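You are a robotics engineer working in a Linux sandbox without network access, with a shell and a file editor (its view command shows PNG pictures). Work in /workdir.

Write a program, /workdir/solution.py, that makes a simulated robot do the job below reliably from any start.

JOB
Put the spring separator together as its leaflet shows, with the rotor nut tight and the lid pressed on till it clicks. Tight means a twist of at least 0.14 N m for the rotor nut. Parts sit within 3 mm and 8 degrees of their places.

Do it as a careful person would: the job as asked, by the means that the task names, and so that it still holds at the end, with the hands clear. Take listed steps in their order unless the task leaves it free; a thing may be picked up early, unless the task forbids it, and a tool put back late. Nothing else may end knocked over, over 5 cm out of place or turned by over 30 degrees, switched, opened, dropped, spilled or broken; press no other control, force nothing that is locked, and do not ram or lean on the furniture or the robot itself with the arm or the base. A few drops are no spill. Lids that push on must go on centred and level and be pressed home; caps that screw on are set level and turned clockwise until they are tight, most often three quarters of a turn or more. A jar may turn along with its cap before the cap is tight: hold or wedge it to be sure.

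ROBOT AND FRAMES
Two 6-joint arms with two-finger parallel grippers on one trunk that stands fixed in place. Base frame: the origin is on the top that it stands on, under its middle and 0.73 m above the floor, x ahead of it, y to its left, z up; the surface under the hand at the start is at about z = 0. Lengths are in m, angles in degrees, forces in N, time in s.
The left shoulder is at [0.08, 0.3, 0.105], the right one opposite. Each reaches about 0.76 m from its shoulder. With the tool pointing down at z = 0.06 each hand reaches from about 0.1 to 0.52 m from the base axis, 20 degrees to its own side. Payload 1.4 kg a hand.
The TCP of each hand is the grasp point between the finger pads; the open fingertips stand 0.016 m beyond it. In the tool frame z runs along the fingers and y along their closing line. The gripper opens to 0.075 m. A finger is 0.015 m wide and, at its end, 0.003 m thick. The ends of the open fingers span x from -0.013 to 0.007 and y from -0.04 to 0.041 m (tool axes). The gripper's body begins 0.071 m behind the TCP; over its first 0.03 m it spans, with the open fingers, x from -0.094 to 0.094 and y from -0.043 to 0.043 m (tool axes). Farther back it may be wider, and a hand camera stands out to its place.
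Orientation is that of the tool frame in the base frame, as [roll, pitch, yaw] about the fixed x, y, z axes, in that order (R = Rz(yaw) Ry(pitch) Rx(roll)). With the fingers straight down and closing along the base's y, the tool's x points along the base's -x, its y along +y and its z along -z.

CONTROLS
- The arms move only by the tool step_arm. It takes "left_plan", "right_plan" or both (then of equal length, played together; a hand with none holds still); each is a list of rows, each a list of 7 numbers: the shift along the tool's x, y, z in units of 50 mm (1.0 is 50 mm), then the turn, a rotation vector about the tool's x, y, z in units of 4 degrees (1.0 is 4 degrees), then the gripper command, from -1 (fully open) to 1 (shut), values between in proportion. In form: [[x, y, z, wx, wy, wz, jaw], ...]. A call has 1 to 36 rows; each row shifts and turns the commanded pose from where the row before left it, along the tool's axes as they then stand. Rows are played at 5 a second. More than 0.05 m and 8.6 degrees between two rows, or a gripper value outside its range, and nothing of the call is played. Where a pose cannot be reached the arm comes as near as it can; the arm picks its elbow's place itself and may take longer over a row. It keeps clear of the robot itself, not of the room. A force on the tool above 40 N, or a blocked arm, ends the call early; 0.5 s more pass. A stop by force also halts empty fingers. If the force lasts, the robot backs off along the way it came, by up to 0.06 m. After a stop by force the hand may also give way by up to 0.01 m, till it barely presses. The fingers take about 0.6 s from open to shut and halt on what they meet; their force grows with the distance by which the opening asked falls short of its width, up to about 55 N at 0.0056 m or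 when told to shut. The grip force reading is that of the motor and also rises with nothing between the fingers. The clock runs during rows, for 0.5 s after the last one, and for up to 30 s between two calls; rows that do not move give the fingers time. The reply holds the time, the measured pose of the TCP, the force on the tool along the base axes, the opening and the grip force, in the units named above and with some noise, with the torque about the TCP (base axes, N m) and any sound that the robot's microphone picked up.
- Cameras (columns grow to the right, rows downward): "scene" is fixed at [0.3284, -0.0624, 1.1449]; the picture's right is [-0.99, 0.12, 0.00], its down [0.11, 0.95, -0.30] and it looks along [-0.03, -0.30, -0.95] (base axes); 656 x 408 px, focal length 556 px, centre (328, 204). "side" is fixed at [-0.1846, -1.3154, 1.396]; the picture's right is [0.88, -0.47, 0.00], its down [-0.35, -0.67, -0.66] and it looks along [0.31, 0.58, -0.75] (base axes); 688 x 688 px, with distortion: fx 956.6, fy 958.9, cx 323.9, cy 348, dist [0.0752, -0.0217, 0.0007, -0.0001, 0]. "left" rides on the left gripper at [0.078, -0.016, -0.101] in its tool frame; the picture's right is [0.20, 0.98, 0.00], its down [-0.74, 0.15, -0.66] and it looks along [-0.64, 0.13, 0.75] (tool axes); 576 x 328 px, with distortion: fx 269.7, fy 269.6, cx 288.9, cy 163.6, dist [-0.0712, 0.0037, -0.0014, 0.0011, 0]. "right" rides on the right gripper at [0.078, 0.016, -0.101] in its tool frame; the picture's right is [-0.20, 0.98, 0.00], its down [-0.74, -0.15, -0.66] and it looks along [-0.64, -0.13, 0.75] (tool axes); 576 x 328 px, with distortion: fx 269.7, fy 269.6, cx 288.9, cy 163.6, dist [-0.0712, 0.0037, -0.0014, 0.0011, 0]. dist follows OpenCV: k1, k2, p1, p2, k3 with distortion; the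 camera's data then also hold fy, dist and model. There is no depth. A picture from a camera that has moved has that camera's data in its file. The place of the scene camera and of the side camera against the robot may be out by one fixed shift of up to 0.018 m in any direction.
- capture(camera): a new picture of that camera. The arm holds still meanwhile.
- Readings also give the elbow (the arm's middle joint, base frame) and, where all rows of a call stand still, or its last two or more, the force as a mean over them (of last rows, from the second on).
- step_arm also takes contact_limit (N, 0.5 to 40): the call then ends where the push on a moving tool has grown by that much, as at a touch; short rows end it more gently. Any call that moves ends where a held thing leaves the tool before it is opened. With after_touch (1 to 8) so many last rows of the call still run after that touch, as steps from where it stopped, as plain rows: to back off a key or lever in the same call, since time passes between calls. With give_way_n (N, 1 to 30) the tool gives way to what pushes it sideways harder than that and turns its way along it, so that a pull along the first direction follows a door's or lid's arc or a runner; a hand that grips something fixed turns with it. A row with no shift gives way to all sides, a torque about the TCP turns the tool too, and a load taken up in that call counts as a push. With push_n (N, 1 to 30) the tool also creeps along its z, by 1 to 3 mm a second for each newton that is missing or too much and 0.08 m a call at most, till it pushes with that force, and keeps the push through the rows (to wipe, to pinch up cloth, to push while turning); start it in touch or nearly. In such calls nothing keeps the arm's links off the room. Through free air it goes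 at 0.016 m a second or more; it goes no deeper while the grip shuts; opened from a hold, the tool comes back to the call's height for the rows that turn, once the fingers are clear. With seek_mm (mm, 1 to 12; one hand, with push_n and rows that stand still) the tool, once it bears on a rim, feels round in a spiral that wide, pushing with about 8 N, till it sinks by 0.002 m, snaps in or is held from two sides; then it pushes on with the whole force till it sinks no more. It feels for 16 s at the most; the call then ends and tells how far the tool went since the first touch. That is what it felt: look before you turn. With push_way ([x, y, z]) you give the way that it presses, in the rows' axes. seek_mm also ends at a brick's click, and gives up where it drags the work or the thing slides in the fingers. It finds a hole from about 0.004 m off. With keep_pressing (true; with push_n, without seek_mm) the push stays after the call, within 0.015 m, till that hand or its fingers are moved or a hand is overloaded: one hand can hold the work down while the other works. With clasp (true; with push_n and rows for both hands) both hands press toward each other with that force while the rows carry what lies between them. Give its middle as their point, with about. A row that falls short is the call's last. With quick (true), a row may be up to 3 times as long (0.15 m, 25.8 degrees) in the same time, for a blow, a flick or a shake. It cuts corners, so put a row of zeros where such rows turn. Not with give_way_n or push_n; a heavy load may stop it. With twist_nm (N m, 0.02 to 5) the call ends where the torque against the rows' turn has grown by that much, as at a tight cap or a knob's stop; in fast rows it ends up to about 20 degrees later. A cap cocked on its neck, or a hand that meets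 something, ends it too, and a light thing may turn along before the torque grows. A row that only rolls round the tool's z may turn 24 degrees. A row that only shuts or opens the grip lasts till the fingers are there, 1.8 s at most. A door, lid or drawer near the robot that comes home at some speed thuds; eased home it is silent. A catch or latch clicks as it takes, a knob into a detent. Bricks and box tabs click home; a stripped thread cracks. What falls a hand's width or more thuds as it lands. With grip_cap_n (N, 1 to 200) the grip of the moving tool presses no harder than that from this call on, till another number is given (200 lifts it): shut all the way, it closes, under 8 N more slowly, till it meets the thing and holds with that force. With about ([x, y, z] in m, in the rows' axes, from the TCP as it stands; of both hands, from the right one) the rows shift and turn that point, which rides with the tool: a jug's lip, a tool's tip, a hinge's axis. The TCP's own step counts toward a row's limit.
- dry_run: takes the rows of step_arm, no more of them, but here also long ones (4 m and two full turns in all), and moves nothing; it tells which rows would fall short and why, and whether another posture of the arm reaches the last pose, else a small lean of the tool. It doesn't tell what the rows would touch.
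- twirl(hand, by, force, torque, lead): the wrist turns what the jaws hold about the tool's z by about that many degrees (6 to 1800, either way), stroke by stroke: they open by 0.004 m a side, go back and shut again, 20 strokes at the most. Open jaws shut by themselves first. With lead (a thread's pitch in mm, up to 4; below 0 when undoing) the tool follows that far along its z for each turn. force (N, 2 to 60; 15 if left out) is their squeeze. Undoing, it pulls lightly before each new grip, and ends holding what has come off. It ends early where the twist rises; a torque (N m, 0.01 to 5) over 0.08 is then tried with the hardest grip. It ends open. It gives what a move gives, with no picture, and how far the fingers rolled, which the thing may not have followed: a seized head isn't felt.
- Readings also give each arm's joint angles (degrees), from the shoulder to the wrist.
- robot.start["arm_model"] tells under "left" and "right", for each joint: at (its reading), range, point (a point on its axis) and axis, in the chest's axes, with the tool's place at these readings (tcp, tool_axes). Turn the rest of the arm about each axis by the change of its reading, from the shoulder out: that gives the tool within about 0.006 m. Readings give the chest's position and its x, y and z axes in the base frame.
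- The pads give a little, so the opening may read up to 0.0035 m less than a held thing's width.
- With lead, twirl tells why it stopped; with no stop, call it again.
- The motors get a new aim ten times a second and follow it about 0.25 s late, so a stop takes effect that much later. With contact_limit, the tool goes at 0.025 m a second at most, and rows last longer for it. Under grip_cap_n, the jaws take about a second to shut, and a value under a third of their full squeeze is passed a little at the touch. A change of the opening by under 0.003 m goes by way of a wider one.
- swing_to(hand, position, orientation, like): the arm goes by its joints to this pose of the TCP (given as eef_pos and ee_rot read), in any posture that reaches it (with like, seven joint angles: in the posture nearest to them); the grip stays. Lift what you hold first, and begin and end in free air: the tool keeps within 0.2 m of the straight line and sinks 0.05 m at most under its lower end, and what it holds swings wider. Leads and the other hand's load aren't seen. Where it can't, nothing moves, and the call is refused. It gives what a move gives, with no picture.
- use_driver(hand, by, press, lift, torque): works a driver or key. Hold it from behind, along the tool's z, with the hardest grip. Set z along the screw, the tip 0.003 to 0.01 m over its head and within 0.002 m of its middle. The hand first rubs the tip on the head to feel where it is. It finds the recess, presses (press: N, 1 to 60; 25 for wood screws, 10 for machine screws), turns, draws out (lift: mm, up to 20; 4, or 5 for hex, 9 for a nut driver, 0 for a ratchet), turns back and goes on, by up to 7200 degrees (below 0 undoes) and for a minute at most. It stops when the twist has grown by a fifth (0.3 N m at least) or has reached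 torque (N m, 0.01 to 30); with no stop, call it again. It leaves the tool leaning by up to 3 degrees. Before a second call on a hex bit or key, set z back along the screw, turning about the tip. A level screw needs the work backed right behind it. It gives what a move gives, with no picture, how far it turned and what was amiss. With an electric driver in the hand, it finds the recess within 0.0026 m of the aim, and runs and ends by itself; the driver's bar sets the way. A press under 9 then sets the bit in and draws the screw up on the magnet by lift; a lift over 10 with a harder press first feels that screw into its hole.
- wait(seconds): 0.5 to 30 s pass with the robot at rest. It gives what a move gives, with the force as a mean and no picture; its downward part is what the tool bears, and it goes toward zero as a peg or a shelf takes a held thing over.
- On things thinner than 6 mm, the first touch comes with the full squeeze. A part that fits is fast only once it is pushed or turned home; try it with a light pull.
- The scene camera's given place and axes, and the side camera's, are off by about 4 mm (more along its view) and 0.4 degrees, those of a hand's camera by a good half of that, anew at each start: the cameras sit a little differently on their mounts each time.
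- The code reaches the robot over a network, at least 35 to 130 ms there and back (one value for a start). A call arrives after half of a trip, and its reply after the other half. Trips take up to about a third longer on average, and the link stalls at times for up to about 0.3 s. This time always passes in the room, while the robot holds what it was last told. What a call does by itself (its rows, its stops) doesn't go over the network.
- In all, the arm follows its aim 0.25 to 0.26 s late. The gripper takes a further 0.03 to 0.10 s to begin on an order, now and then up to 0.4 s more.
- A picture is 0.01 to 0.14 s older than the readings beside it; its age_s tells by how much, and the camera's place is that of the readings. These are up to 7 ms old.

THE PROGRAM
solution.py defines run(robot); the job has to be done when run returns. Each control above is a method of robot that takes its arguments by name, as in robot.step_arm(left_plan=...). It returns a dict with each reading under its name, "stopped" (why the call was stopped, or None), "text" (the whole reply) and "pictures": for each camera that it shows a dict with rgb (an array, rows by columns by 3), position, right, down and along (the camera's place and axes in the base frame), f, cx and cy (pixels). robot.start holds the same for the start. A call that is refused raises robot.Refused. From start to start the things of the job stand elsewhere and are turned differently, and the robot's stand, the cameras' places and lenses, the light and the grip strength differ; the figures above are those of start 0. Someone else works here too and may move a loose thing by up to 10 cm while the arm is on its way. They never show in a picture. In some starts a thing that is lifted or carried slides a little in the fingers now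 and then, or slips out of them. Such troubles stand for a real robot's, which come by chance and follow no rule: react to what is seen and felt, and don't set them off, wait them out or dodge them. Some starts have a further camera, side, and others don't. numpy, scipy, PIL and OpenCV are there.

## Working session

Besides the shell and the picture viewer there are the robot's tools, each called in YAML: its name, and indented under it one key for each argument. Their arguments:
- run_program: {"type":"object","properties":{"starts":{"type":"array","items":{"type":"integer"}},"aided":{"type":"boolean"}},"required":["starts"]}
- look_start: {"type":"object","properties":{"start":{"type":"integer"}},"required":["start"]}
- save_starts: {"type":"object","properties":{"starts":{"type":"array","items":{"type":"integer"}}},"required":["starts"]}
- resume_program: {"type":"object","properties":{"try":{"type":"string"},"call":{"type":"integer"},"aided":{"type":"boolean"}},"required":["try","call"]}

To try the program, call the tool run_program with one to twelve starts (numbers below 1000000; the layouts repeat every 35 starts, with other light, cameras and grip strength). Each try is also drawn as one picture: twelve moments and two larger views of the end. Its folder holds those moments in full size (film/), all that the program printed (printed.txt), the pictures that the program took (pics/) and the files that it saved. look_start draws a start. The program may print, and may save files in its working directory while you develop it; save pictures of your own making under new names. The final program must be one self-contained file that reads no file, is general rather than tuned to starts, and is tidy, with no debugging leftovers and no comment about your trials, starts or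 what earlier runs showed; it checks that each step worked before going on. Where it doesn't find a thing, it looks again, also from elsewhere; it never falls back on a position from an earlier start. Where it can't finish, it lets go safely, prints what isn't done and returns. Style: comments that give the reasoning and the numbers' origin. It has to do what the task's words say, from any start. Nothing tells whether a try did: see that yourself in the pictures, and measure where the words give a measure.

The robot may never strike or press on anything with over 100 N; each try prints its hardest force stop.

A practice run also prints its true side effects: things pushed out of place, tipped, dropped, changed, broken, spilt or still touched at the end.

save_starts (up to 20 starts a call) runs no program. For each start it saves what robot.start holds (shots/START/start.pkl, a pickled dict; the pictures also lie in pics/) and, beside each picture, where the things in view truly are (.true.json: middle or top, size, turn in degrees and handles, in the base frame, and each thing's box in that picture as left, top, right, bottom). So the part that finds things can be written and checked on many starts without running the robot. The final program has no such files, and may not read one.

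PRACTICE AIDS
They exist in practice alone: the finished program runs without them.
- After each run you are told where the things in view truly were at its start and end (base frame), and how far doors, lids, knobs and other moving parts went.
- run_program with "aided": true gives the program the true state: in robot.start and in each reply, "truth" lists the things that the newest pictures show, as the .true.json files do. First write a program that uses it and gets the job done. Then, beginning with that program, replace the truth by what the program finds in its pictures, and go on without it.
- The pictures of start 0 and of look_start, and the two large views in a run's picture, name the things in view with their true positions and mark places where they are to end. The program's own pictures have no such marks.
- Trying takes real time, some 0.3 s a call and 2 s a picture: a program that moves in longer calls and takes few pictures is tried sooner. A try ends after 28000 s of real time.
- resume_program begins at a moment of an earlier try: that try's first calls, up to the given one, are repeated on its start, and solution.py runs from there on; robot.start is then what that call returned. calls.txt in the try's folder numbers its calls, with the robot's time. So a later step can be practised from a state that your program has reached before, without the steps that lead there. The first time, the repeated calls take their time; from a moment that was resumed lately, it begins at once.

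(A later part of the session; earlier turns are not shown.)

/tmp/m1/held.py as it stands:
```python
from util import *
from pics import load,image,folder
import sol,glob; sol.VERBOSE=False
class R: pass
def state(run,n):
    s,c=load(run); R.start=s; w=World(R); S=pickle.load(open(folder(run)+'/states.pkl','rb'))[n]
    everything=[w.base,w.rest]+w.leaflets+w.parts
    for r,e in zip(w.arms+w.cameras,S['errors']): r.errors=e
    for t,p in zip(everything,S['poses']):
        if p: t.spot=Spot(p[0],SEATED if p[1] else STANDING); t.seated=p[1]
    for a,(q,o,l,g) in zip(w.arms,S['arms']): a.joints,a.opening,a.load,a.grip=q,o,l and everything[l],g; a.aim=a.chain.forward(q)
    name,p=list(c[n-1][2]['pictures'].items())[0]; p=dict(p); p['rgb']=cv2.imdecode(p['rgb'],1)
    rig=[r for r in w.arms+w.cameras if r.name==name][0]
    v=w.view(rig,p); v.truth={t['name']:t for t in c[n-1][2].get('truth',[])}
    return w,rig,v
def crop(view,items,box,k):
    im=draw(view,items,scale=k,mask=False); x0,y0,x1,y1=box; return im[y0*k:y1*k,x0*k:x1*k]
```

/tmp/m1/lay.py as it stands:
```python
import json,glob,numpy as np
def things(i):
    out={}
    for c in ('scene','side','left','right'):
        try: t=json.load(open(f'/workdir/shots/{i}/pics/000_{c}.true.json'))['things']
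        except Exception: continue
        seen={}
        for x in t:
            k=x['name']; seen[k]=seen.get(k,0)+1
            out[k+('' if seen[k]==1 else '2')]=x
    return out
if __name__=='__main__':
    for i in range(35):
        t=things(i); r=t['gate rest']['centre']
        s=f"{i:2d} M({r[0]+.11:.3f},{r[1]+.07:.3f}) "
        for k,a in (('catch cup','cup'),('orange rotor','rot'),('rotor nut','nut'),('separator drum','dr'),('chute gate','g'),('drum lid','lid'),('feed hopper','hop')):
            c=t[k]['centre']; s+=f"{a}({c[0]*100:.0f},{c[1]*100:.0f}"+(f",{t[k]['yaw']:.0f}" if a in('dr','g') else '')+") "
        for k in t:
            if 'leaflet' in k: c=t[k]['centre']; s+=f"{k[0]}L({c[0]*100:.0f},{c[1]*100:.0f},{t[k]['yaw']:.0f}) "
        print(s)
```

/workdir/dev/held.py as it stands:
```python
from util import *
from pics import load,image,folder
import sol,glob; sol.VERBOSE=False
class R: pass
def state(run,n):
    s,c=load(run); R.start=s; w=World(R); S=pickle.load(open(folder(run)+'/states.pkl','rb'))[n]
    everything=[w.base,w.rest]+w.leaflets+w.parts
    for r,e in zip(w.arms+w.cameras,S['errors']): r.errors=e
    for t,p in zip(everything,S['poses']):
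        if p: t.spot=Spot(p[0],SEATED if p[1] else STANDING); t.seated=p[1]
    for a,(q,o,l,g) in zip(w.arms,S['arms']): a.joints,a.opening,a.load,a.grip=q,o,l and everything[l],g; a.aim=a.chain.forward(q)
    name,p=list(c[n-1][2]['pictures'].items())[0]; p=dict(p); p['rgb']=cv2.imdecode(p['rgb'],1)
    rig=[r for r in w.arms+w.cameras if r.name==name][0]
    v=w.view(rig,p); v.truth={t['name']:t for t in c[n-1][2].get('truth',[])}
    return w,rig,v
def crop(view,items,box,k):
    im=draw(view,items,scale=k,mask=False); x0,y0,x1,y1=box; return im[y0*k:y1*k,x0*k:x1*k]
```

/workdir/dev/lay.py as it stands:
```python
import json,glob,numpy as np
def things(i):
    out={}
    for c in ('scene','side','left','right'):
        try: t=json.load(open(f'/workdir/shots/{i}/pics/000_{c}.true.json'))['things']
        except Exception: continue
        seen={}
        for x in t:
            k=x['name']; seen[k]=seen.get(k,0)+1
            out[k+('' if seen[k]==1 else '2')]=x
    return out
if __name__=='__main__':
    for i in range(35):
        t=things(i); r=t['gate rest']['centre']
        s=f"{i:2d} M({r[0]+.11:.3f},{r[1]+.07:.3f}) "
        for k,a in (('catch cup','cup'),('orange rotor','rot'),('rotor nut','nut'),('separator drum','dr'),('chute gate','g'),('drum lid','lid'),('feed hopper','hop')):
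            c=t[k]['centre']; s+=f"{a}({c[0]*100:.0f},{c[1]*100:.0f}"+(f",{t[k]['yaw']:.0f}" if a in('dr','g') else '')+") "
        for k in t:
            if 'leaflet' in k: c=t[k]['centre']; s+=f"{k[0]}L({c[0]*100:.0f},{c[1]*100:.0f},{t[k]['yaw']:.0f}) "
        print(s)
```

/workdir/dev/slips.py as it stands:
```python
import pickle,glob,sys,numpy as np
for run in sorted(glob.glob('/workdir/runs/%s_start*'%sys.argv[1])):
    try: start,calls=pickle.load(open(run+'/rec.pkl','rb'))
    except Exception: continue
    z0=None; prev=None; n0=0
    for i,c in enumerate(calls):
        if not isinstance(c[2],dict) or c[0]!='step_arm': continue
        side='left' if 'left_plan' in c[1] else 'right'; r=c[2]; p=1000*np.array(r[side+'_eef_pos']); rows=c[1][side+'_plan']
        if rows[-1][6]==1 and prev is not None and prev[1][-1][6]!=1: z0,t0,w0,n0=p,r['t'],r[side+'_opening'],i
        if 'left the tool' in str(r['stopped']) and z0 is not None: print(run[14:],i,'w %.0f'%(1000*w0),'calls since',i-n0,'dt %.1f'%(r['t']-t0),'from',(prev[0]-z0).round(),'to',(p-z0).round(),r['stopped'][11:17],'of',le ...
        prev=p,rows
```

```bash
cd /workdir/dev; export OMP_NUM_THREADS=1 OPENBLAS_NUM_THREADS=1; python3 slips.py '02*'; cat t35.py; cat ov.py; cat tl.py; sed -n 180,270p ../runs/027_start46/log.txt | grep "search\|track" | cut -c1-200
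```

```text
020_start12 176 w 24 calls since 1 dt 3.9 from [0. 0. 0.] to [ 9. 15. -3.] row 17 of 28 
020_start12 192 w 24 calls since 1 dt 4.4 from [0. 0. 0.] to [10. 15. -3.] row 17 of 28 
020_start12 206 w 24 calls since 1 dt 5.0 from [0. 0. 0.] to [14. 15. -5.] row 17 of 28 
020_start2 221 w 24 calls since 1 dt 3.9 from [0. 0. 0.] to [15. 12. -0.] row 15 of 24 
020_start2 389 w 24 calls since 1 dt 4.5 from [0. 0. 0.] to [13.  2. -1.] row 19 of 24 
020_start4 190 w 24 calls since 3 dt 4.4 from [-1. -2. 24.] to [-84. -54. 110.] row 8  of 16 
021_start4 191 w 24 calls since 2 dt 4.0 from [0. 0. 0.] to [ 8. 19.  0.] row 15 of 29 
023_start3 278 w 24 calls since 2 dt 2.4 from [ 2. -0. 32.] to [ 0. -1. 26.] row 1  of 1 
023_start8 117 w 23 calls since 3 dt 4.2 from [-0. -0. 27.] to [ 48. -33. 133.] row 7  of 10 
024_start46 265 w 23 calls since 3 dt 4.7 from [-3. -3. 20.] to [-13. -16. 152.] row 7  of 12 
027_start46 108 w 24 calls since 1 dt 2.2 from [0. 0. 0.] to [ 0. -1. 27.] row 6  of 6 
027_start46 125 w 24 calls since 3 dt 4.4 from [ 1. -3. 29.] to [ 79.  20. 145.] row 7  of 21 
027_start50 382 w 31 calls since 1 dt 2.1 from [0. 0. 0.] to [ 0. -1. 28.] row 5  of 5 
027_start53 263 w 24 calls since 2 dt 2.8 from [-0.  1. 27.] to [-0.  1. 27.] row 1  of 1 
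027_start55 274 w 24 calls since 3 dt 5.1 from [-3. -2. 24.] to [ 26. -61. 201.] row 10 of 22 
# search a part in every recorded picture of a run where the truth says it is in view
from held import *
import sol
run,name=sys.argv[1],sys.argv[2]; S=pickle.load(open(folder(run)+'/states.pkl','rb')); lo,hi=int(sys.argv[3]),int(sys.argv[4])
for n in sorted(S):
    if not lo<=n<=hi: continue
    w,rig,v=state(run,n); p=[p for p in w.parts if p.name==name][0]
    if NAMES[name] not in v.truth or any(a.load is p for a in w.arms): continue
    t=v.truth[NAMES[name]]; p.spot=None; p.seated=False; sol.VERBOSE=True; sol.LOG.clear()
    if len(sys.argv)>5: p.let_downs=[np.zeros(3)]
    for r in w.arms+w.cameras: r.spread=r.spread*0.2
    w.survey.solve(); t0=time.time(); w.note=lambda *a:None
    w.search(v,p); sol.VERBOSE=False
    print(n,sol.LOG[-1][7:].replace('np.float64','').replace('array',''),(1000*np.array(t['centre'])).round(),t['tilt'],'%.1fs'%(time.time()-t0))
# ov.py RUN n [n...]: overlay of the models as they were before the look
from held import *
ims=[]
for n in map(int,sys.argv[2:]):
    w,rig,v=state(sys.argv[1],n)
    items=[(t.shape,v.from_base@t.pose) for t in w.things if t not in w.leaflets]+[(a.load.shape,v.from_base@a.pose@a.grip) for a in w.arms if a.load]
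    ims.append(draw(v,items,scale=2 if len(sys.argv)<5 else 1,mask=False))
    print(n,[(k[-5:],(1000*np.array(t['centre'])).round().tolist(),t['yaw'],t['tilt']) for k,t in v.truth.items() if k.split()[-1] in('cup','rotor','drum','gate','lid','hopper') or k=='rotor nut'])
H=max(i.shape[0] for i in ims);W=max(i.shape[1] for i in ims); ims=[cv2.copyMakeBorder(i,0,H-i.shape[0],0,W-i.shape[1],0) for i in ims]
if len(ims)>2:
    ims+=[0*ims[0]]*(len(ims)%2); ims=[np.hstack(ims[i:i+2]) for i in range(0,len(ims),2)]
cv2.imwrite('/tmp/a.png',np.vstack(ims))
# tl.py FOLDER name : timeline of true changes of a thing
import pickle,sys,numpy as np
r,s=sys.argv[1].split('s'); start,calls=pickle.load(open('/workdir/runs/%03d_start%s/rec.pkl'%(int(r),s),'rb'))
for key in sys.argv[2:]:
  last=None; t=0
  for i,(n,k,c) in enumerate([('start',{},start)]+calls):
    if not isinstance(c,dict): continue
    t=c.get('t',t)
    for th in c.get('truth',[]):
        if th['name'].endswith(key):
            p=np.round(1000*np.array(th['centre']))
            if last is None or np.abs(p-last[0]).max()>3 or abs(th['tilt']-last[1])>3:
                print(key,i,n,t,p,th['yaw'],th['tilt'],'R',c.get('right_eef_pos'),c.get('right_opening'))
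                last=p,th['tilt']
    track gate rest share 1.00 merit 0.33 chi 3.1
search scene rotor nut [0.4  0.36 0.36 0.34] (array([ 255., -201.,   12.]), np.float64(0.0), True)
    track rotor nut share 0.85 merit 0.29 chi 11.1
    track gate rest share 1.00 merit 0.35 chi 3.2
search scene rotor nut [0.38 0.37 0.36 0.35] (array([  24., -592.,   12.]), np.float64(0.0), False)
search side rotor nut [0.35 0.29 0.28 0.27] (array([ 253., -188.,   12.]), np.float64(0.0), True)
    track gate rest share 1.00 merit 0.33 chi 2.8
search scene rotor nut [0.35 0.32 0.29 0.27] (array([ 252., -201.,   19.]), np.float64(0.0), True)
    track rotor nut share 1.00 merit 0.15 chi 8.2
search side rotor nut [0.28 0.27 0.26 0.25] (array([493., 288.,  12.]), np.float64(0.0), True)
search right rotor nut [0.51 0.3  0.28 0.27] (array([498.,  91.,  12.]), np.float64(0.0), True)
search seat rotor nut merit 0.17 share 1.00
search scene rotor nut [0.32 0.31 0.31 0.3 ] (array([254., -31.,  19.]), np.float64(0.0), True)
    track rotor nut share 1.00 merit 0.14 chi 3.4
search side rotor nut [0.29 0.27 0.27 0.26] (array([493., 288.,  12.]), np.float64(0.0), True)
search right rotor nut [0.33 0.31 0.27 0.23] (array([494.,  88.,  12.]), np.float64(0.0), True)
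search seat rotor nut merit 0.19 share 1.00
    track gate rest share 1.00 merit 0.35 chi 2.9
search scene rotor nut [0.35 0.29 0.28 0.27] (array([ 269., -201.,   19.]), np.float64(0.0), True)
    track rotor nut share 0.64 merit 0.17 chi 8.1
search scene rotor nut [0.36 0.34 0.31 0.29] (array([ 334., -148.,   12.]), np.float64(0.0), True)
```

```bash
cd /workdir; ls runs/027_start55 runs/027_start55/film; cat src/p3_view.py
```

```text
runs/027_start55:
calls.txt
ckpt.pkl
film
film.png
log.txt
pics
printed.txt
rec.pkl
solution.py
states.pkl

runs/027_start55/film:
00_0s.png
01_42s.png
02_84s.png
03_148s.png
04_199s.png
05_251s.png
06_362s.png
07_493s.png
08_542s.png
09_626s.png
10_709s.png
11_721s.png
# ---------------------------------------------------------------- pictures

# Colours as log(red / green), log(blue / green) and log(green), each less the
# table's in the same picture, which takes out the camera's cast and exposure.
# Each entry holds the middle and the spread of the three.
COLOURS = {
    'blue': ((-0.72, 0.82, -0.6), (0.22, 0.16, 0.8)),
    'orange': ((0.46, -0.65, -0.25), (0.12, 0.35, 0.6)),
    'grey': ((-0.23, 0.27, 0.05), (0.035, 0.045, 0.3)),
    'steel': ((-0.20, 0.24, 0.3), (0.045, 0.055, 0.33)),
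    'cream': ((-0.16, 0.135, 0.35), (0.03, 0.04, 0.3)),
    'black': ((-0.18, 0.24, -0.72), (0.055, 0.07, 0.28)),
    'paper': ((-0.20, 0.21, 0.55), (0.04, 0.05, 0.25)),
    'wood': ((0.08, -0.12, -0.15), (0.025, 0.05, 0.4)),
}
FAR = 3000.0  # beyond everything on the table


class View:
    """One picture, taken by `rig` at `joints`. A `pose` is in the camera's frame, a `place` in the base frame."""

    def __init__(self, picture, rig, joints):
        self.rig, self.joints = rig, joints
        self.rgb = picture['rgb'].astype(np.float32)
        self.size = np.array(self.rgb.shape[1::-1])
        self.focal = np.array([picture['f'], picture.get('fy', picture['f'])])
        self.centre = np.array([picture['cx'], picture['cy']]) - 0.5  # counted from a pixel's middle
        self.lens = np.array(picture.get('dist', np.zeros(5)), float)
        self.robot_depth = np.full(self.rgb.shape[:2], FAR, np.float32)
        self.tints = {}
        self.refresh()

    def refresh(self):
        """Take up what has been learnt of the camera's errors."""
        self.pose = self.rig.camera(self.joints, self.rig.errors)
        self.from_base = inverse(self.pose)

    def project(self, points):
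        depth = np.where(points[..., 2] > 10, points[..., 2], np.nan)
        x, y = points[..., 0] / depth, points[..., 1] / depth
        k1, k2, p1, p2, k3 = self.lens
        r = x * x + y * y
        gain = np.where(r < 3, 1 + r * (k1 + r * (k2 + r * k3)), np.nan)  # the lens model folds back far out
        return np.stack([x * gain + 2 * p1 * x * y + p2 * (r + 2 * x * x),
                         y * gain + 2 * p2 * x * y + p1 * (r + 2 * y * y)], -1) * self.focal + self.centre

    def rays(self, pixels):
        flat = ((np.asarray(pixels, float) - self.centre) / self.focal).reshape(-1, 1, 2)
        flat = cv2.undistortPoints(flat, np.eye(3), self.lens).reshape(-1, 2)
        return unit(np.c_[flat, np.ones(len(flat))])

    def shows(self, points):
        """Which points lie in the picture and not behind the robot."""
        pixels = np.nan_to_num(self.project(points), nan=-1)
        inside = ((pixels > 3) & (pixels < self.size - 4)).all(-1)
        u, v = np.round(pixels * inside[:, None]).astype(int).T
        return inside & (length(points) < self.robot_depth[v, u])

    def cover_balls(self, centres, radii):
        pixels, far = self.project(centres), length(centres)
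        for i in np.argsort(-far):
            if far[i] > 2 * radii[i] and np.isfinite(pixels[i]).all():
                size = radii[i] * self.focal[0] / centres[i, 2]
                cv2.circle(self.robot_depth, tuple(pixels[i].astype(int)), int(size) + 1, float(far[i]), -1)

    def cover_block(self, corners, margin):
        pixels = self.project(corners)
        outline = cv2.convexHull(pixels[np.isfinite(pixels).all(1)].astype(np.int32))
        cv2.fillConvexPoly(self.robot_depth, outline, 0)
        cv2.polylines(self.robot_depth, [outline], True, 0, 2 * margin)

    @cached_property
    def sharp(self):
        """Log brightness, so that an edge counts the same in shade and in sun; 20 keeps the grain of black down."""
        return np.log(cv2.GaussianBlur(self.rgb, (0, 0), 0.6) + 20)

    @cached_property
    def hues(self):
        red, green, blue = np.moveaxis(np.log(cv2.GaussianBlur(self.rgb, (0, 0), 0.9) + 8), -1, 0)
        hues = np.dstack([red - green, blue - green, green])
        spots = apply(self.from_base, TABLE_GRID)
        u, v = np.round(self.project(spots[self.shows(spots)])).astype(int).T
        found = hues[v, u]
        brown = found[(found[:, 0] - found[:, 1] > 0.3) & (np.abs(found[:, 0] - 0.25) < 0.2)]
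        return hues - (np.median(brown, 0) if len(brown) > 10 else (0.25, -0.33, 4.7))

    def tint(self, colour):
        """From 0 to 1, how well each pixel has this colour."""
        if colour not in self.tints:
            middle, spread = np.float32(COLOURS[colour])
            off = (((self.hues - middle) / spread) ** 2).sum(-1)
            self.tints[colour] = np.float32((self.robot_depth == FAR) / (1 + (off / 6) ** 3))
        return self.tints[colour]

    @cached_property
    def ridges(self):
        """From 0 to 1, how clearly an edge crosses each pixel, for eight directions of its normal."""
        image = cv2.GaussianBlur(self.sharp, (0, 0), 0.7)
        gx, gy = cv2.Sobel(image, -1, 1, 0) / 8, cv2.Sobel(image, -1, 0, 1) / 8
        slopes = np.float32([length(gx * np.cos(a) + gy * np.sin(a)) for a in np.arange(8) * np.pi / 8])
        clear = np.maximum(slopes - np.roll(slopes, 4, 0), 0)
        return clear / (clear + 0.04)

    def outline(self, shape, pose, others):
        """The edge points to be seen: on the shape, in the picture, their normals there, and their share of all."""
        eye = inverse(pose)[:3, 3]
        points, tangents = shape.edges(eye)
        # Points closer than two pixels would only repeat each other.
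        stride = max(1, round(2 * length(eye - shape.middle) / (shape.pitch * self.focal[0])))
        points, tangents = points[::stride], tangents[::stride]
        keep = np.flatnonzero(~shape.hides(eye, points))
        whole = max(len(keep), 1)
        keep = keep[self.shows(apply(pose, points[keep]))]
        keep = keep[~hidden_by(others, apply(pose, points[keep]))]
        pixels = self.project(apply(pose, points[keep]))
        along = unit(self.project(apply(pose, points[keep] + 0.1 * tangents[keep])) - pixels)
        return points[keep], pixels, np.c_[-along[:, 1], along[:, 0]], len(keep) / whole

    def slopes(self, pose, points, twists):
        """How the points' pixels move with each twist."""
        return 100 * (self.project(apply(pose @ motion(0.01 * twists), points)) - self.project(apply(pose, points)))

    def sweep(self, thing, pose, others, ways):
        """Slide the model to and fro by two twists; gives the best score (0 to 1) and the pose that has it."""
        points, pixels, normals, share = self.outline(thing.shape, pose, others)
        if len(points) < 12:
            return 0.0, pose
        some = slice(None, None, 1 + len(points) // 150)
        points, pixels, normals = points[some], pixels[some], normals[some]
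        slopes = np.nan_to_num(self.slopes(pose, points, ways))
        first, second = (np.linspace(-1, 1, 2 * int(np.clip(length(slope).mean() / 2, 3, 30)) + 1)  # 2 px steps
                         for slope in slopes)
        moves = first[:, None, None, None] * slopes[0] + second[:, None, None] * slopes[1]

        def sample(maps, layer, at):
            u, v = np.moveaxis((moves + at + 0.5).astype(np.int32), -1, 0)
            return maps[layer, np.clip(v, 0, self.size[1] - 1), np.clip(u, 0, self.size[0] - 1)]

        # The thing's colour should be on the model beside each edge, and not off it.
        back, sides = inverse(pose), (pixels + 2 * normals, pixels - 2 * normals)
        on = thing.shape.hides(back[:3, 3], apply(back, FAR * self.rays(np.vstack(sides))))
        tints = np.concatenate([sample(self.tint(thing.colour)[None], 0, side) for side in sides], -1)
        colour = tints @ np.where(on, 1 / max(on.sum(), 1), -0.7 / max((~on).sum(), 1))
        way = np.round(np.arctan2(normals[:, 1], normals[:, 0]) * 8 / np.pi).astype(int) % 8
        score = 0.65 * sample(self.ridges, way, pixels).mean(-1) + 0.35 * colour
        i, j = np.unravel_index(score.argmax(), score.shape)
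        return float(score.max()) * min(1, 0.6 + share), pose @ motion(first[i] * ways[0] + second[j] * ways[1])

    def find_on_table(self, thing, seed, lies, others, reach, swing):
        """The best score and place within `reach` of the seed and a turn of `swing`, in ever finer rounds."""
        place, period = shift(seed) @ lies, thing.period if abs(lies[2, 2]) > 0.99 else 360
        size = thing.shape.radius * self.focal[0] / length(self.pose[:3, 3] - place[:3, 3])
        step = np.clip(300 / size, 2, 15)  # moves the model's rim by five pixels
        near = 4 * thing.shape.radius / size
        for reach, swing, step in ((reach, swing, 3 * step), (max(reach / 2, near), swing, step),
                                   (near, 0.7 * step, step / 3)):
            count = int(min(swing, period / 2) / step + 0.5)
            pivot = shift((place @ inverse(lies))[:3, 3])
            turned = pivot @ turn(Z, step * np.arange(-count, count + 1)) @ inverse(pivot) @ place
            score, pose = best_of(self.sweep(thing, self.from_base @ T, others, np.c_[reach * T[:2, :3], np.zeros((2, 3))])
                                  for T in turned)
            place = self.pose @ pose
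        return score, place

    def find_near(self, thing, pose, others, doubt):
        """The best fit within three standard deviations; `doubt` is the pose's covariance in the thing's frame."""
        points, _, normals, _ = self.outline(thing.shape, pose, others)
        if len(points) < 12:
            return None
        # Search along the ways of being wrong that move the edges most.
        root = np.linalg.cholesky(doubt)
        moves = np.nan_to_num((self.slopes(pose, points, root.T) * normals).sum(-1))
        ways, sizes, _ = np.linalg.svd(moves, full_matrices=False)
        ways, pixels = 3 * (root @ ways).T, 3 * sizes / np.sqrt(len(points))
        for share, pair, outer in ((1, [0, 1], 2), (0.4, [0, 1], 3), (0.4, [2, 3], 4), (0.15, [0, 1], 5)):
            count = int(min(share * pixels[outer] / 2.5, 5))
            score, pose = best_of(self.sweep(thing, pose @ motion(share * t * ways[outer]), others, share * ways[pair])
                                  for t in np.arange(-count, count + 1) / max(count, 1))
            if pixels[0] < 8:
                break
        return self.align(thing, pose, others, doubt, score)

    def blobs(self, thing, others):
        """Places on the table with much of the thing's colour, the best first."""
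        xs, ys = (np.arange(TABLE_GRID[0, i], TABLE_GRID[-1, i], 4) for i in (0, 1))
        height = max(thing.rests[0][2] @ [*thing.shape.middle, 1], 13)  # 13 is over the base's plate and ring
        spots = np.stack(np.meshgrid(xs, ys, height, indexing='ij'), -1).reshape(-1, 3)
        points = apply(self.from_base, spots)
        clear = np.flatnonzero(self.shows(points))
        clear = clear[~hidden_by(others, points[clear])]
        u, v = np.round(self.project(points[clear])).astype(int).T
        plan = np.zeros((len(xs), len(ys)), np.float32)
        plan.flat[clear] = self.tint(thing.colour)[v, u]
        size = thing.shape.radius / 4
        plan = cv2.GaussianBlur(plan, (0, 0), 0.4 * size) - 0.7 * cv2.GaussianBlur(plan, (0, 0), size)
        window = np.ones((2 * int(0.7 * size) + 1,) * 2)
        peaks = np.flatnonzero((plan == cv2.dilate(plan, window)) & (plan > 0.08))
        return spots[peaks[np.argsort(-plan.flat[peaks])]] * [1, 1, 0]

    def nearest_edges(self, pixels, normals, width):
        """How far along each normal the likeliest edge lies, and how strong it is."""
        t = np.arange(-np.ceil(2.5 * width) - 1, np.ceil(2.5 * width) + 1.01, 0.5)
        profile = 0
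        for aside in (-1, 0, 1):
            grid = np.float32((pixels + aside * normals[:, ::-1] * [-1, 1])[:, None] + t[:, None] * normals[:, None])
            profile = profile + cv2.remap(self.sharp, grid, None, cv2.INTER_LINEAR, borderMode=cv2.BORDER_REPLICATE)
        # Back from the log: an edge lies where the plain brightness is half way.
        level = np.exp(profile / 3)
        slope = length((level[:, 2:] - level[:, :-2]) / level.mean(1, keepdims=True))
        before, peak, after, t = slope[:, :-2], slope[:, 1:-1], slope[:, 2:], t[2:-2]
        merit = np.where((peak >= before) & (peak > after), np.sqrt(peak) * np.exp(-0.5 * (t / width) ** 2), 0)
        pick = np.arange(len(pixels)), merit.argmax(1)
        found = merit[pick] > 0
        bend = np.minimum(before[pick] - 2 * peak[pick] + after[pick], -1e-9)
        return t[pick[1]] + 0.25 * found * (before[pick] - after[pick]) / bend, peak[pick] * found

    def align(self, thing, pose, others, doubt, score):
        """Pull the model onto the picture's edges, to a fraction of a pixel."""
        start, firmness = pose, inverse(doubt)
        for width in (2, 1.5, 1.2, 1, 1):
            points, pixels, normals, share = self.outline(thing.shape, pose, others)
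            if len(points) < 12:
                return None
            gaps, strength = self.nearest_edges(pixels, normals, width)
            J = np.nan_to_num((self.slopes(pose, points, np.eye(6)) * normals).sum(-1).T)
            step, home = np.zeros(6), twist_of(inverse(pose) @ start)
            for _ in range(4):
                weight = np.minimum(strength / 0.12, 1) / (1 + ((gaps - J @ step) / (0.5 * width)) ** 2) / width ** 2
                H, b = J.T @ (J * weight[:, None]), J.T @ (weight * gaps)
                step = np.linalg.solve(H + firmness, b + firmness @ home)
            pose = pose @ motion(step)
        matched = (np.abs(gaps - J @ step) < 0.7) & (strength > 0.03)
        telling = matched[(points[:, 0] > thing.shape.telltale) | thing.seated]
        sure = len(telling) >= min(20, len(points))
        merit = score * min(matched.mean(), 1.3 * telling.mean() if sure else 1)
        # Blur moves an outline by up to a quarter of a mm, which makes the thing seem nearer or farther,
        # and tipped toward the camera: a small one (radius 22) by up to 8 degrees, the drum by a half.
        sight = inverse(pose)[:3, 3] - points.mean(0)
        depth = np.r_[sight, 0, 0, 0] * 0.25 / thing.shape.radius
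        tips = adjoint(shift(points.mean(0)))[:, 3:] @ np.cross(unit(sight), np.eye(3)) * (63 / thing.shape.radius) ** 2
        return Fit(self, pose, H, b - H @ step, np.outer(depth, depth) + tips @ tips.T, merit, share, sure)


class Fit(NamedTuple):
    view: View
    pose: np.ndarray
    H: np.ndarray   # what the edges alone say: a twist x from this pose costs x'Hx - 2b'x
    b: np.ndarray
    slop: np.ndarray  # the covariance of what it may be off by, whatever H says
    merit: float    # right fits have 0.5 to 0.8, wrong ones seldom over 0.35
    share: float    # how much of the thing is in view
    sure: bool      # whether that is enough to tell its turn


def best_of(scored):
    return max(scored, key=lambda pair: pair[0])


def hidden_by(others, points):
    """Which points (camera frame) lie behind one of the other (shape, pose) pairs."""
    hidden, ways = np.zeros(len(points), bool), unit(points)
    for shape, pose in others:
        middle = apply(pose, shape.middle[None])[0]
        near = length(np.cross(ways, middle)) < shape.radius
        if near.any():
            back = inverse(pose)
            hidden[near] |= shape.hides(back[:3, 3], apply(back, points[near]))
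    return hidden


# The part of the table that the two arms can reach, every 20 mm.
TABLE_GRID = np.array([(x, y, 0.0) for x in range(0, 661, 20) for y in range(-720, 501, 20)])
```

```bash
cd /workdir/dev; export OMP_NUM_THREADS=1 OPENBLAS_NUM_THREADS=1; python3 tl.py 27s55 drum; python3 tl.py 27s46 "rotor nut"; python3 ov.py 27s55 283; cp /tmp/a.png /tmp/b.png;  python3 ov.py 27s46 131 132
```

```text
drum 0 start 0.0 [320. -87.  31.] -130.0 0 R [0.3978, -0.2968, 0.121] 0.075
drum 273 step_arm 481.1 [317. -89.  54.] -130.0 1 R [0.2912, -0.122, 0.069] 0.0235
drum 275 step_arm 484.4 [ 207. -126.   31.] -104.0 90 R [0.3207, -0.1809, 0.246] 0.0
rotor nut 0 start 0.0 [  18. -163.    7.] -44.0 0 R [0.3983, -0.2971, 0.1204] 0.0749
rotor nut 124 step_arm 217.8 [  17. -166.   36.] -42.0 0 R [0.0098, -0.1622, 0.0517] 0.0238
rotor nut 126 step_arm 220.4 [ -36. -123.    7.] 111.0 180 R [0.0869, -0.14, 0.1674] 0.0
283 [('h cup', [348.0, -279.0, 34.0], -100.0, 0), ('rotor', [348.0, -182.0, 86.0], 0.0, 0), (' drum', [207.0, -126.0, 31.0], -104.0, 90), (' gate', [173.0, -221.0, 6.0], 84.0, 90), ('opper', [329.0, -392.0, 23.0], -146.0, 0), ('r nut', [348.0, -182.0, 106.0], -159.0, 0), ('m lid', [239.0, -352.0, 14.0], -72.0, 0)]
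131 [('h cup', [297.0, -180.0, 34.0], 86.0, 0), ('rotor', [298.0, -82.0, 86.0], -90.0, 0), (' drum', [379.0, -9.0, 31.0], -79.0, 0), (' gate', [241.0, -120.0, 7.0], 0.0, 93), ('opper', [144.0, 17.0, 23.0], -17.0, 0), ('r nut', [-36.0, -123.0, 7.0], 111.0, 180), ('m lid', [99.0, -143.0, 14.0], -5.0, 0)]
132 [('h cup', [297.0, -180.0, 34.0], 86.0, 0), ('rotor', [298.0, -82.0, 86.0], -90.0, 0), (' drum', [379.0, -9.0, 31.0], -79.0, 0), (' gate', [241.0, -120.0, 7.0], 0.0, 93), ('opper', [144.0, 17.0, 23.0], -17.0, 0), ('r nut', [-36.0, -123.0, 7.0], 111.0, 180), ('m lid', [99.0, -143.0, 14.0], -5.0, 0)]
```

View /workdir/runs/027_start55/film/08_542s.png

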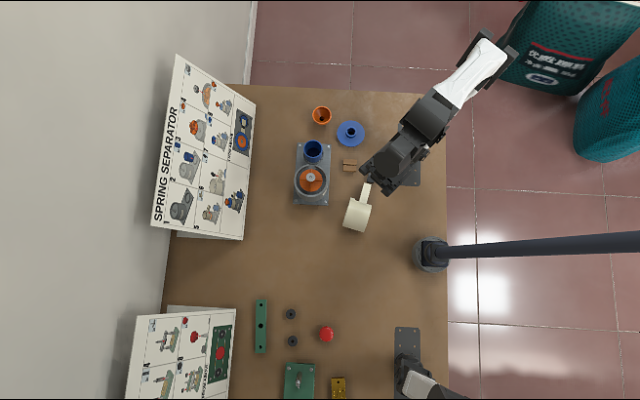

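```bash
cd /workdir/dev; export OMP_NUM_THREADS=1 OPENBLAS_NUM_THREADS=1; python3 lay.py | cut -c1-170; cat held.py | head -50; cat runmock.sh; ls
```

```text
 0 M(0.348,-0.382) cup(35,-26) rot(22,-22) nut(16,-42) dr(46,-16,78) g(44,-36,-162) lid(19,-57) hop(40,-59) hL(63,19,-90) 
 1 M(0.348,-0.082) cup(16,-16) rot(26,6) nut(43,-11) dr(47,8,-83) g(37,-34,25) lid(23,-31) hop(26,-3) sL(63,-12,-90) hL(63,49,-90) 
 2 M(0.348,-0.082) cup(43,-16) rot(22,4) nut(25,-27) dr(36,10,101) g(44,-27,-15) lid(34,-31) hop(12,-13) sL(63,-12,-90) hL(63,49,-90) 
 3 M(0.298,-0.032) cup(38,2) rot(10,7) nut(34,17) dr(42,18,-91) g(13,-14,-16) lid(24,-21) hop(40,-10) sL(58,-7,-90) hL(58,54,-90) 
 4 M(0.348,-0.082) cup(48,-32) rot(17,-2) nut(18,-11) dr(34,9,57) g(15,-22,-51) lid(25,-36) hop(36,-32) sL(63,-12,-90) hL(63,49,-90) 
 5 M(0.298,-0.032) cup(40,-13) rot(26,6) nut(38,1) dr(41,14,-96) g(44,-6,-18) lid(31,-28) hop(43,-28) sL(58,-8,-91) hL(58,54,-90) 
 6 M(0.348,-0.082) cup(45,-20) rot(22,1) nut(24,11) dr(37,10,13) g(14,-20,32) lid(28,-32) hop(47,-32) sL(63,-12,-91) hL(63,49,-90) 
 7 M(0.348,-0.382) cup(43,-31) rot(20,-17) nut(47,-11) dr(38,-18,85) g(29,-26,55) lid(35,-60) hop(14,-54) hL(63,19,-90) sL(62,-46,-92) 
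 8 M(0.298,-0.032) cup(38,-11) rot(19,13) nut(22,3) dr(39,12,-117) g(43,-23,89) lid(26,-26) hop(7,-13) sL(58,-7,-90) hL(58,54,-90) 
 9 M(0.298,-0.032) cup(32,-25) rot(18,18) nut(36,15) dr(39,6,-1) g(42,-2,-150) lid(18,-20) hop(12,4) sL(58,-7,-90) hL(58,54,-90) 
10 M(0.298,-0.032) cup(20,1) rot(21,19) nut(21,9) dr(39,11,54) g(39,-1,53) lid(20,-23) hop(32,-28) sL(58,-8,-89) hL(58,54,-90) 
11 M(0.298,-0.082) cup(31,-34) rot(23,10) nut(2,-16) dr(38,-1,-79) g(24,-12,0) lid(10,-14) hop(31,-23) sL(58,-12,-90) hL(58,49,-90) 
12 M(0.298,-0.032) cup(38,-6) rot(26,12) nut(26,4) dr(41,7,-93) g(12,-10,-176) lid(15,1) hop(4,-14) sL(58,-7,-91) hL(58,54,-90) 
13 M(0.348,-0.082) cup(28,2) rot(45,-10) nut(26,11) dr(42,1,-176) g(40,-33,18) lid(29,-30) hop(13,-9) sL(63,-14,-90) hL(63,49,-90) 
14 M(0.298,-0.032) cup(48,20) rot(7,-11) nut(22,-17) dr(38,1,-94) g(15,10,167) lid(24,-26) hop(38,-27) sL(56,-10,-91) hL(58,54,-90) 
15 M(0.348,-0.082) cup(46,-12) rot(28,7) nut(59,13) dr(41,11,110) g(22,-26,48) lid(12,-14) hop(43,-28) sL(63,-12,-90) hL(63,49,-90) 
16 M(0.348,-0.032) cup(45,-4) rot(15,16) nut(22,2) dr(40,21,-178) g(43,-21,-60) lid(33,-22) hop(45,-13) hL(63,54,-90) sL(63,-2,-89) 
17 M(0.298,-0.032) cup(20,0) rot(17,14) nut(43,-3) dr(37,17,-153) g(31,-23,-124) lid(42,-25) hop(18,-18) sL(58,-7,-90) hL(58,54,-90) 
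18 M(0.348,-0.282) cup(44,-30) rot(19,-19) nut(22,-30) dr(36,-14,103) g(36,-38,-12) lid(18,-46) hop(43,-45) sL(62,-31,-89) hL(63,29,-90) 
19 M(0.348,-0.132) cup(26,-35) rot(45,5) nut(16,-32) dr(41,-6,-175) g(28,-10,0) lid(19,-6) hop(44,-30) hL(63,44,-90) sL(62,-10,-86) 
20 M(0.348,-0.182) cup(45,-35) rot(47,-16) nut(14,-38) dr(32,-9,-130) g(17,-22,84) lid(24,-35) hop(35,-33) sL(63,-22,-90) hL(63,39,-90) 
21 M(0.348,-0.032) cup(43,-8) rot(21,15) nut(27,0) dr(39,11,-2) g(24,-23,-90) lid(42,-32) hop(31,-24) sL(63,-7,-89) hL(63,54,-90) 
22 M(0.298,-0.132) cup(38,-14) rot(26,12) nut(18,-14) dr(39,-2,92) g(38,-32,108) lid(5,-12) hop(19,-36) sL(58,-17,-91) hL(58,44,-90) 
23 M(0.348,-0.082) cup(30,7) rot(23,-6) nut(42,-7) dr(47,7,-94) g(22,12,-81) lid(17,-25) hop(48,-31) sL(63,-12,-90) hL(63,49,-90) 
24 M(0.348,-0.132) cup(46,-38) rot(31,8) nut(12,-24) dr(44,2,2) g(48,-26,-163) lid(26,-32) hop(40,-28) sL(63,-17,-90) hL(63,44,-90) 
25 M(0.348,-0.182) cup(30,0) rot(18,-13) nut(34,-11) dr(46,-5,-86) g(40,8,-149) lid(18,-38) hop(43,-47) hL(63,39,-90) 
26 M(0.348,-0.082) cup(46,-12) rot(27,11) nut(31,-0) dr(46,2,-83) g(10,-8,-140) lid(37,-28) hop(48,-26) sL(63,-12,-90) hL(63,49,-90) 
27 M(0.348,-0.032) cup(44,-25) rot(31,8) nut(23,5) dr(45,2,-93) g(21,-4,-156) lid(28,-24) hop(42,-12) sL(63,-7,-90) hL(63,54,-90) 
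28 M(0.298,-0.032) cup(38,-12) rot(6,-13) nut(21,-19) dr(35,9,4) g(6,10,174) lid(32,-21) hop(38,-1) sL(57,-5,-87) hL(58,54,-90) 
29 M(0.348,-0.182) cup(25,-14) rot(22,-5) nut(17,-19) dr(45,-14,-86) g(14,-32,81) lid(18,-44) hop(42,-49) hL(63,39,-90) 
30 M(0.348,-0.082) cup(45,-23) rot(21,4) nut(38,-31) dr(39,11,-133) g(17,-21,-158) lid(28,-34) hop(33,-23) hL(63,49,-90) sL(63,-10,-91) 
31 M(0.298,-0.032) cup(39,-4) rot(18,14) nut(31,10) dr(34,21,-175) g(14,-11,96) lid(20,0) hop(41,-21) hL(58,54,-90) sL(58,-2,-91) 
32 M(0.348,-0.032) cup(45,-6) rot(20,7) nut(29,-31) dr(44,11,-97) g(27,-21,-138) lid(38,-26) hop(10,-12) sL(62,-5,-88) hL(63,54,-90) 
33 M(0.348,-0.182) cup(43,-31) rot(44,-17) nut(27,-30) dr(36,-2,-128) g(34,-42,-118) lid(22,-39) hop(46,-42) hL(63,39,-90) 
34 M(0.298,-0.032) cup(38,-28) rot(7,-16) nut(19,-4) dr(36,10,105) g(23,8,-24) lid(25,-24) hop(36,-18) sL(58,-11,-91) hL(58,54,-90) 
from util import *
from pics import load,image,folder
import sol,glob; sol.VERBOSE=False
class R: pass
def state(run,n):
    s,c=load(run); R.start=s; w=World(R); S=pickle.load(open(folder(run)+'/states.pkl','rb'))[n]
    everything=[w.base,w.rest]+w.leaflets+w.parts
    for r,e in zip(w.arms+w.cameras,S['errors']): r.errors=e
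    for t,p in zip(everything,S['poses']):
        if p: t.spot=Spot(p[0],SEATED if p[1] else STANDING); t.seated=p[1]
    for a,(q,o,l,g) in zip(w.arms,S['arms']): a.joints,a.opening,a.load,a.grip=q,o,l and everything[l],g; a.aim=a.chain.forward(q)
    name,p=list(c[n-1][2]['pictures'].items())[0]; p=dict(p); p['rgb']=cv2.imdecode(p['rgb'],1)
    rig=[r for r in w.arms+w.cameras if r.name==name][0]
    v=w.view(rig,p); v.truth={t['name']:t for t in c[n-1][2].get('truth',[])}
    return w,rig,v
def crop(view,items,box,k):
    im=draw(view,items,scale=k,mask=False); x0,y0,x1,y1=box; return im[y0*k:y1*k,x0*k:x1*k]
#!/bin/bash
export OMP_NUM_THREADS=1 OPENBLAS_NUM_THREADS=1; cd /workdir/dev
echo "$@" | tr ' ' '\n' | xargs -P 2 -I{} sh -c 'timeout 400 python3 mock.py {} > /tmp/mock_{}.txt 2>&1'
for i in "$@"; do grep -v "is put together" /tmp/mock_$i.txt | uniq -c | sed 's/^ *1 //; s/tighten //; s/0000*[0-9]*//g' | cut -c1-170; done
Cs5.pkl
ba.py
ba5.pkl
ba5b.pkl
base0.py
build.sh
calls.py
core0.py
e3.py
e4.py
e5.py
e6.py
e7.py
exp1.py
exp2.py
exp3.py
exp4.py
exp5.py
exp6.py
grip0.py
grip1.py
held.py
hues.pkl
kerr.py
kin.py
lag.py
lay.py
lg.sh
m.png
m2.png
mock.py
model1.py
mont.py
ov.py
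pics.py
replay.py
resume.sh
runmock.sh
sc0.png
sc1.png
sc2.png
show.py
slides.py
slips.py
sol.py
sub.py
t1.py
t10.py
t11.py
t12.py
t13.py
t14.py
t15.py
t16.py
t17.py
t18.py
t2.py
t20.py
t21.py
t22.py
t23.py
t24.py
t25.py
t26.py
t27.py
t28.py
t29.py
t3.py
t30.py
t31.py
t32.py
t33.py
t34.py
t35.py
t36.py
t37.py
t38.py
t39.py
t4.pkl
t4.py
t40.py
t41.py
t4b.py
t5.py
t6.py
t7.py
t8.py
t9.py
tl.py
util.py
v1.py
v2.py
vis0.py
zoom.py
```

```bash
cd /workdir; sed -n 325,350p runs/027_start53/log.txt | cut -c1-200;  sed -n 373,400p runs/027_start53/log.txt | cut -c1-200; grep -n CKPT runs/027_start53/log.txt | sed -n 8,16p
```

```text
[299]
    track catch cup share 0.15 merit 0.29 chi 14.3
    track rotor share 0.29 merit 0.35 chi 13.2
look right  rest 0.41 r nut 0.54 drum 0.45  gate 0.39 lid 0.54 opper 0.51
released drum [-0.44 -0.9   0.48  0.35 -0.14 -0.92]
CKPT 299
errand chute gate 95
ERRAND right chute gate seat w 21.6 gap 37.6 down 0.84 t 472.9
way right 7 30 [np.int32(0), np.int32(25), 1] 0.0
[301]
look right base 0.36  rest 0.42  gate 0.48 lid 0.48
shut [-0.36  0.25  0.69  0.32  0.1  -0.12] 21.0 [-0.13 -0.23  0.23  0.34 -0.09 -0.1 ]
[307]
look right base 0.38  rest 0.45 h cup 0.47 lid 0.57
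  load chute gate merit 0.64 share 0.66 chi 11.0 off anchor [ 1.1  -0.79  0.59  0.31  1.19  0.08] open 21.0
SETBACK the chute gate cannot be put there as it is held
CKPT 307
way right 1 32 [np.int32(0), 1] 0.0
[309]
    track base share 0.23 merit 0.36 chi 2.4
look right  rest 0.42 h cup 0.51 lid 0.56
  load chute gate merit 0.66 share 0.65 chi 11.1 off anchor [ 1.12 -0.76  0.58  0.29  1.21  0.1 ] open 21.0
[316]
    track base share 0.17 merit 0.36 chi 2.3
look right  rest 0.41  gate 0.47 lid 0.50
errand chute gate 95
shut [ 0.52  0.41  0.1  -0.09 -0.19 -0.1 ] 21.0 [ 0.34  0.27 -0.82 -0.1  -0.1  -0.11]
[342]
look right base 0.38  rest 0.43 h cup 0.47 lid 0.57
  load chute gate merit 0.64 share 0.73 chi 4.0 off anchor [ 0.62 -0.56  0.32  0.29  0.58 -0.22] open 21.0
way right 3 29 [np.int32(0), np.int32(24), 1] 0.0
[344]
    track hopper share 0.17 merit 0.25 chi 5.5
look right drum 0.52 lid 0.54
  load chute gate merit 0.50 share 0.61 chi 4.1 off anchor [ 0.57 -0.49  0.39  0.33  0.41 -0.46] open 21.0
   hover 30.0 [ 0.2  -1.03 30.46  6.13 -1.15  1.07] F [-0.9 -0.4 -0.7] M [-0.01 -0.03  0.  ] lag [ 0.02 -0.01 -0.    0.11  0.03  0.12] open 21.0
   hover 25.5 [ 0.33 -1.14 26.1   5.06 -0.87  1.01] F [-1.9 -0.9 -1.2] M [-0.05 -0.01  0.02] lag [-0.02 -0.01 -0.03  0.1  -0.01 -0.01] open 21.0
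[347]
    track hopper share 0.17 merit 0.31 chi 2.0
look right drum 0.44 lid 0.44
  load chute gate merit 0.52 share 0.61 chi 4.4 off anchor [ 0.63 -0.54  0.37  0.3   0.48 -0.31] open 21.0
   hover 22.0 [ 0.27  0.59 22.72  5.02 -0.84  0.99] F [0.2 0.  0.7] M [-0.01  0.02 -0.04] lag [-0.01  0.   -0.04  0.    0.03  0.02] open 21.0
   hover 20.5 [ 0.27  0.27 20.05  4.53 -0.96  0.88] F [-0.8  0.4  0.6] M [-0.03  0.01  0.01] lag [ 0.03  0.07 -0.01  0.04  0.06  0.09] open 21.0
[351]
    track drum share 0.47 merit 0.25 chi 39.7
look right r nut 0.61
  load chute gate merit 0.41 share 0.37 chi 3.2 off anchor [ 0.53 -0.42  0.3   0.36  0.38 -0.76] open 21.0
   slot 1.0 [ 1.41  0.09 16.33  3.69 -0.82  0.93] F [-1.5 -1.5 -0.5] M [ 0.05 -0.02 -0.05] lag [-0.17  0.02  0.13 -0.27  0.05 -0.15] open 21.0
   drum [-0.03  0.03 -0.02  0.   -0.01  0.  ]
[353]
search seat drum merit 0.34 share 0.41
   hover 25.5 [-0.05  0.88 24.91  5.46 -0.78  1.3 ] F [0.6 0.7 0.4] M [ 0.03  0.01 -0.01] lag [-0.02  0.04 -0.02 -0.07 -0.02 -0.1 ] open 21.0
[355]
    track lid share 0.24 merit 0.28 chi 5.3
276:CKPT 266
286:CKPT 269
293:CKPT 271
330:CKPT 299
341:CKPT 307
360:CKPT 324
496:CKPT 405
514:CKPT 421
532:CKPT 438
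```

```bash
cd /workdir/dev; export OMP_NUM_THREADS=1 OPENBLAS_NUM_THREADS=1; python3 ov.py 27s53 347 351; sed -n 400,496p ../runs/027_start53/log.txt | grep "slot\|track drum\|search seat\|   drum" | cut -c1-150
```

```text
347 [('h cup', [348.0, -381.0, 34.0], -115.0, 0), ('rotor', [348.0, -282.0, 86.0], -180.0, 0), (' drum', [348.0, -313.0, 101.0], -91.0, 0), (' gate', [345.0, -352.0, 143.0], -90.0, 12), ('opper', [429.0, -453.0, 23.0], 149.0, 0), ('r nut', [348.0, -282.0, 106.0], 103.0, 0), ('m lid', [180.0, -462.0, 14.0], 117.0, 0)]
351 [('h cup', [348.0, -381.0, 34.0], -115.0, 0), ('rotor', [348.0, -282.0, 86.0], -180.0, 0), (' drum', [348.0, -313.0, 101.0], -91.0, 0), (' gate', [346.0, -351.0, 134.0], -90.0, 11), ('opper', [429.0, -453.0, 23.0], 149.0, 0), ('r nut', [348.0, -282.0, 106.0], 103.0, 0), ('m lid', [180.0, -462.0, 14.0], 117.0, 0)]
    track drum share 0.46 merit 0.29 chi 5.9
   slot 1.0 [ 2.57 -1.26 16.85  4.47 -1.61  0.55] F [-0.6 -0.5 -0.5] M [ 0.   -0.01 -0.03] lag [-0.1   0.02  0.13 -0.07  0.19 -0.05] open 21.0
   drum [-0.    0.02 -0.   -0.   -0.   -0.  ]
search seat drum merit 0.23 share 0.44
    track drum share 0.46 merit 0.23 chi 84.9
   slot 1.0 [ 1.56  0.43 17.41  3.89 -1.02  0.89] F [-2.2  0.1 -2.2] M [-0.01 -0.03 -0.03] lag [-0.12  0.05 -0.01 -0.18  0.03 -0.2 ] open 21.0
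   drum [-0.01  0.   -0.    0.   -0.    0.  ]
search seat drum merit 0.31 share 0.42
    track drum share 0.47 merit 0.27 chi 48.7
   slot 1.0 [ 1.26 -0.44 16.44  3.91 -0.88  0.86] F [-4.3 -1.1 -2.6] M [ 0.01 -0.05  0.  ] lag [-0.16  0.1   0.03 -0.12  0.03 -0.2 ] open 21.0
   drum [ 0.02  0.03  0.    0.    0.   -0.01]
search seat drum merit 0.29 share 0.43
    track drum share 0.44 merit 0.25 chi 106.9
   slot 1.0 [ 1.27  0.   17.14  4.16 -0.88  1.01] F [-5.5 -2.9 -3.4] M [-0.01 -0.07 -0.03] lag [-0.18  0.    0.01 -0.21 -0.   -0.24] open 21.0
   drum [ 0. -0. -0.  0.  0.  0.]
search seat drum merit 0.26 share 0.40
    track drum share 0.46 merit 0.27 chi 62.1
   slot 1.0 [ 0.8   0.32 19.14  5.23 -1.48  1.04] F [-2.9 -0.7 -0.7] M [-0.04 -0.01 -0.01] lag [-0.01 -0.01 -0.03 -0.01  0.18 -0.15] open 21.0
   drum [ 0.    0.01  0.    0.    0.   -0.  ]
search seat drum merit 0.29 share 0.42
    track drum share 0.45 merit 0.25 chi 13.2
   slot 1.0 [ 0.46 -0.13 17.18  3.79 -0.68  0.59] F [-3.2  0.2 -0.1] M [-0.02  0.03 -0.03] lag [-0.18  0.03 -0.03 -0.13 -0.1  -0.23] open 21.0
   drum [ 0.  0. -0.  0.  0.  0.]
search seat drum merit 0.35 share 0.40
```

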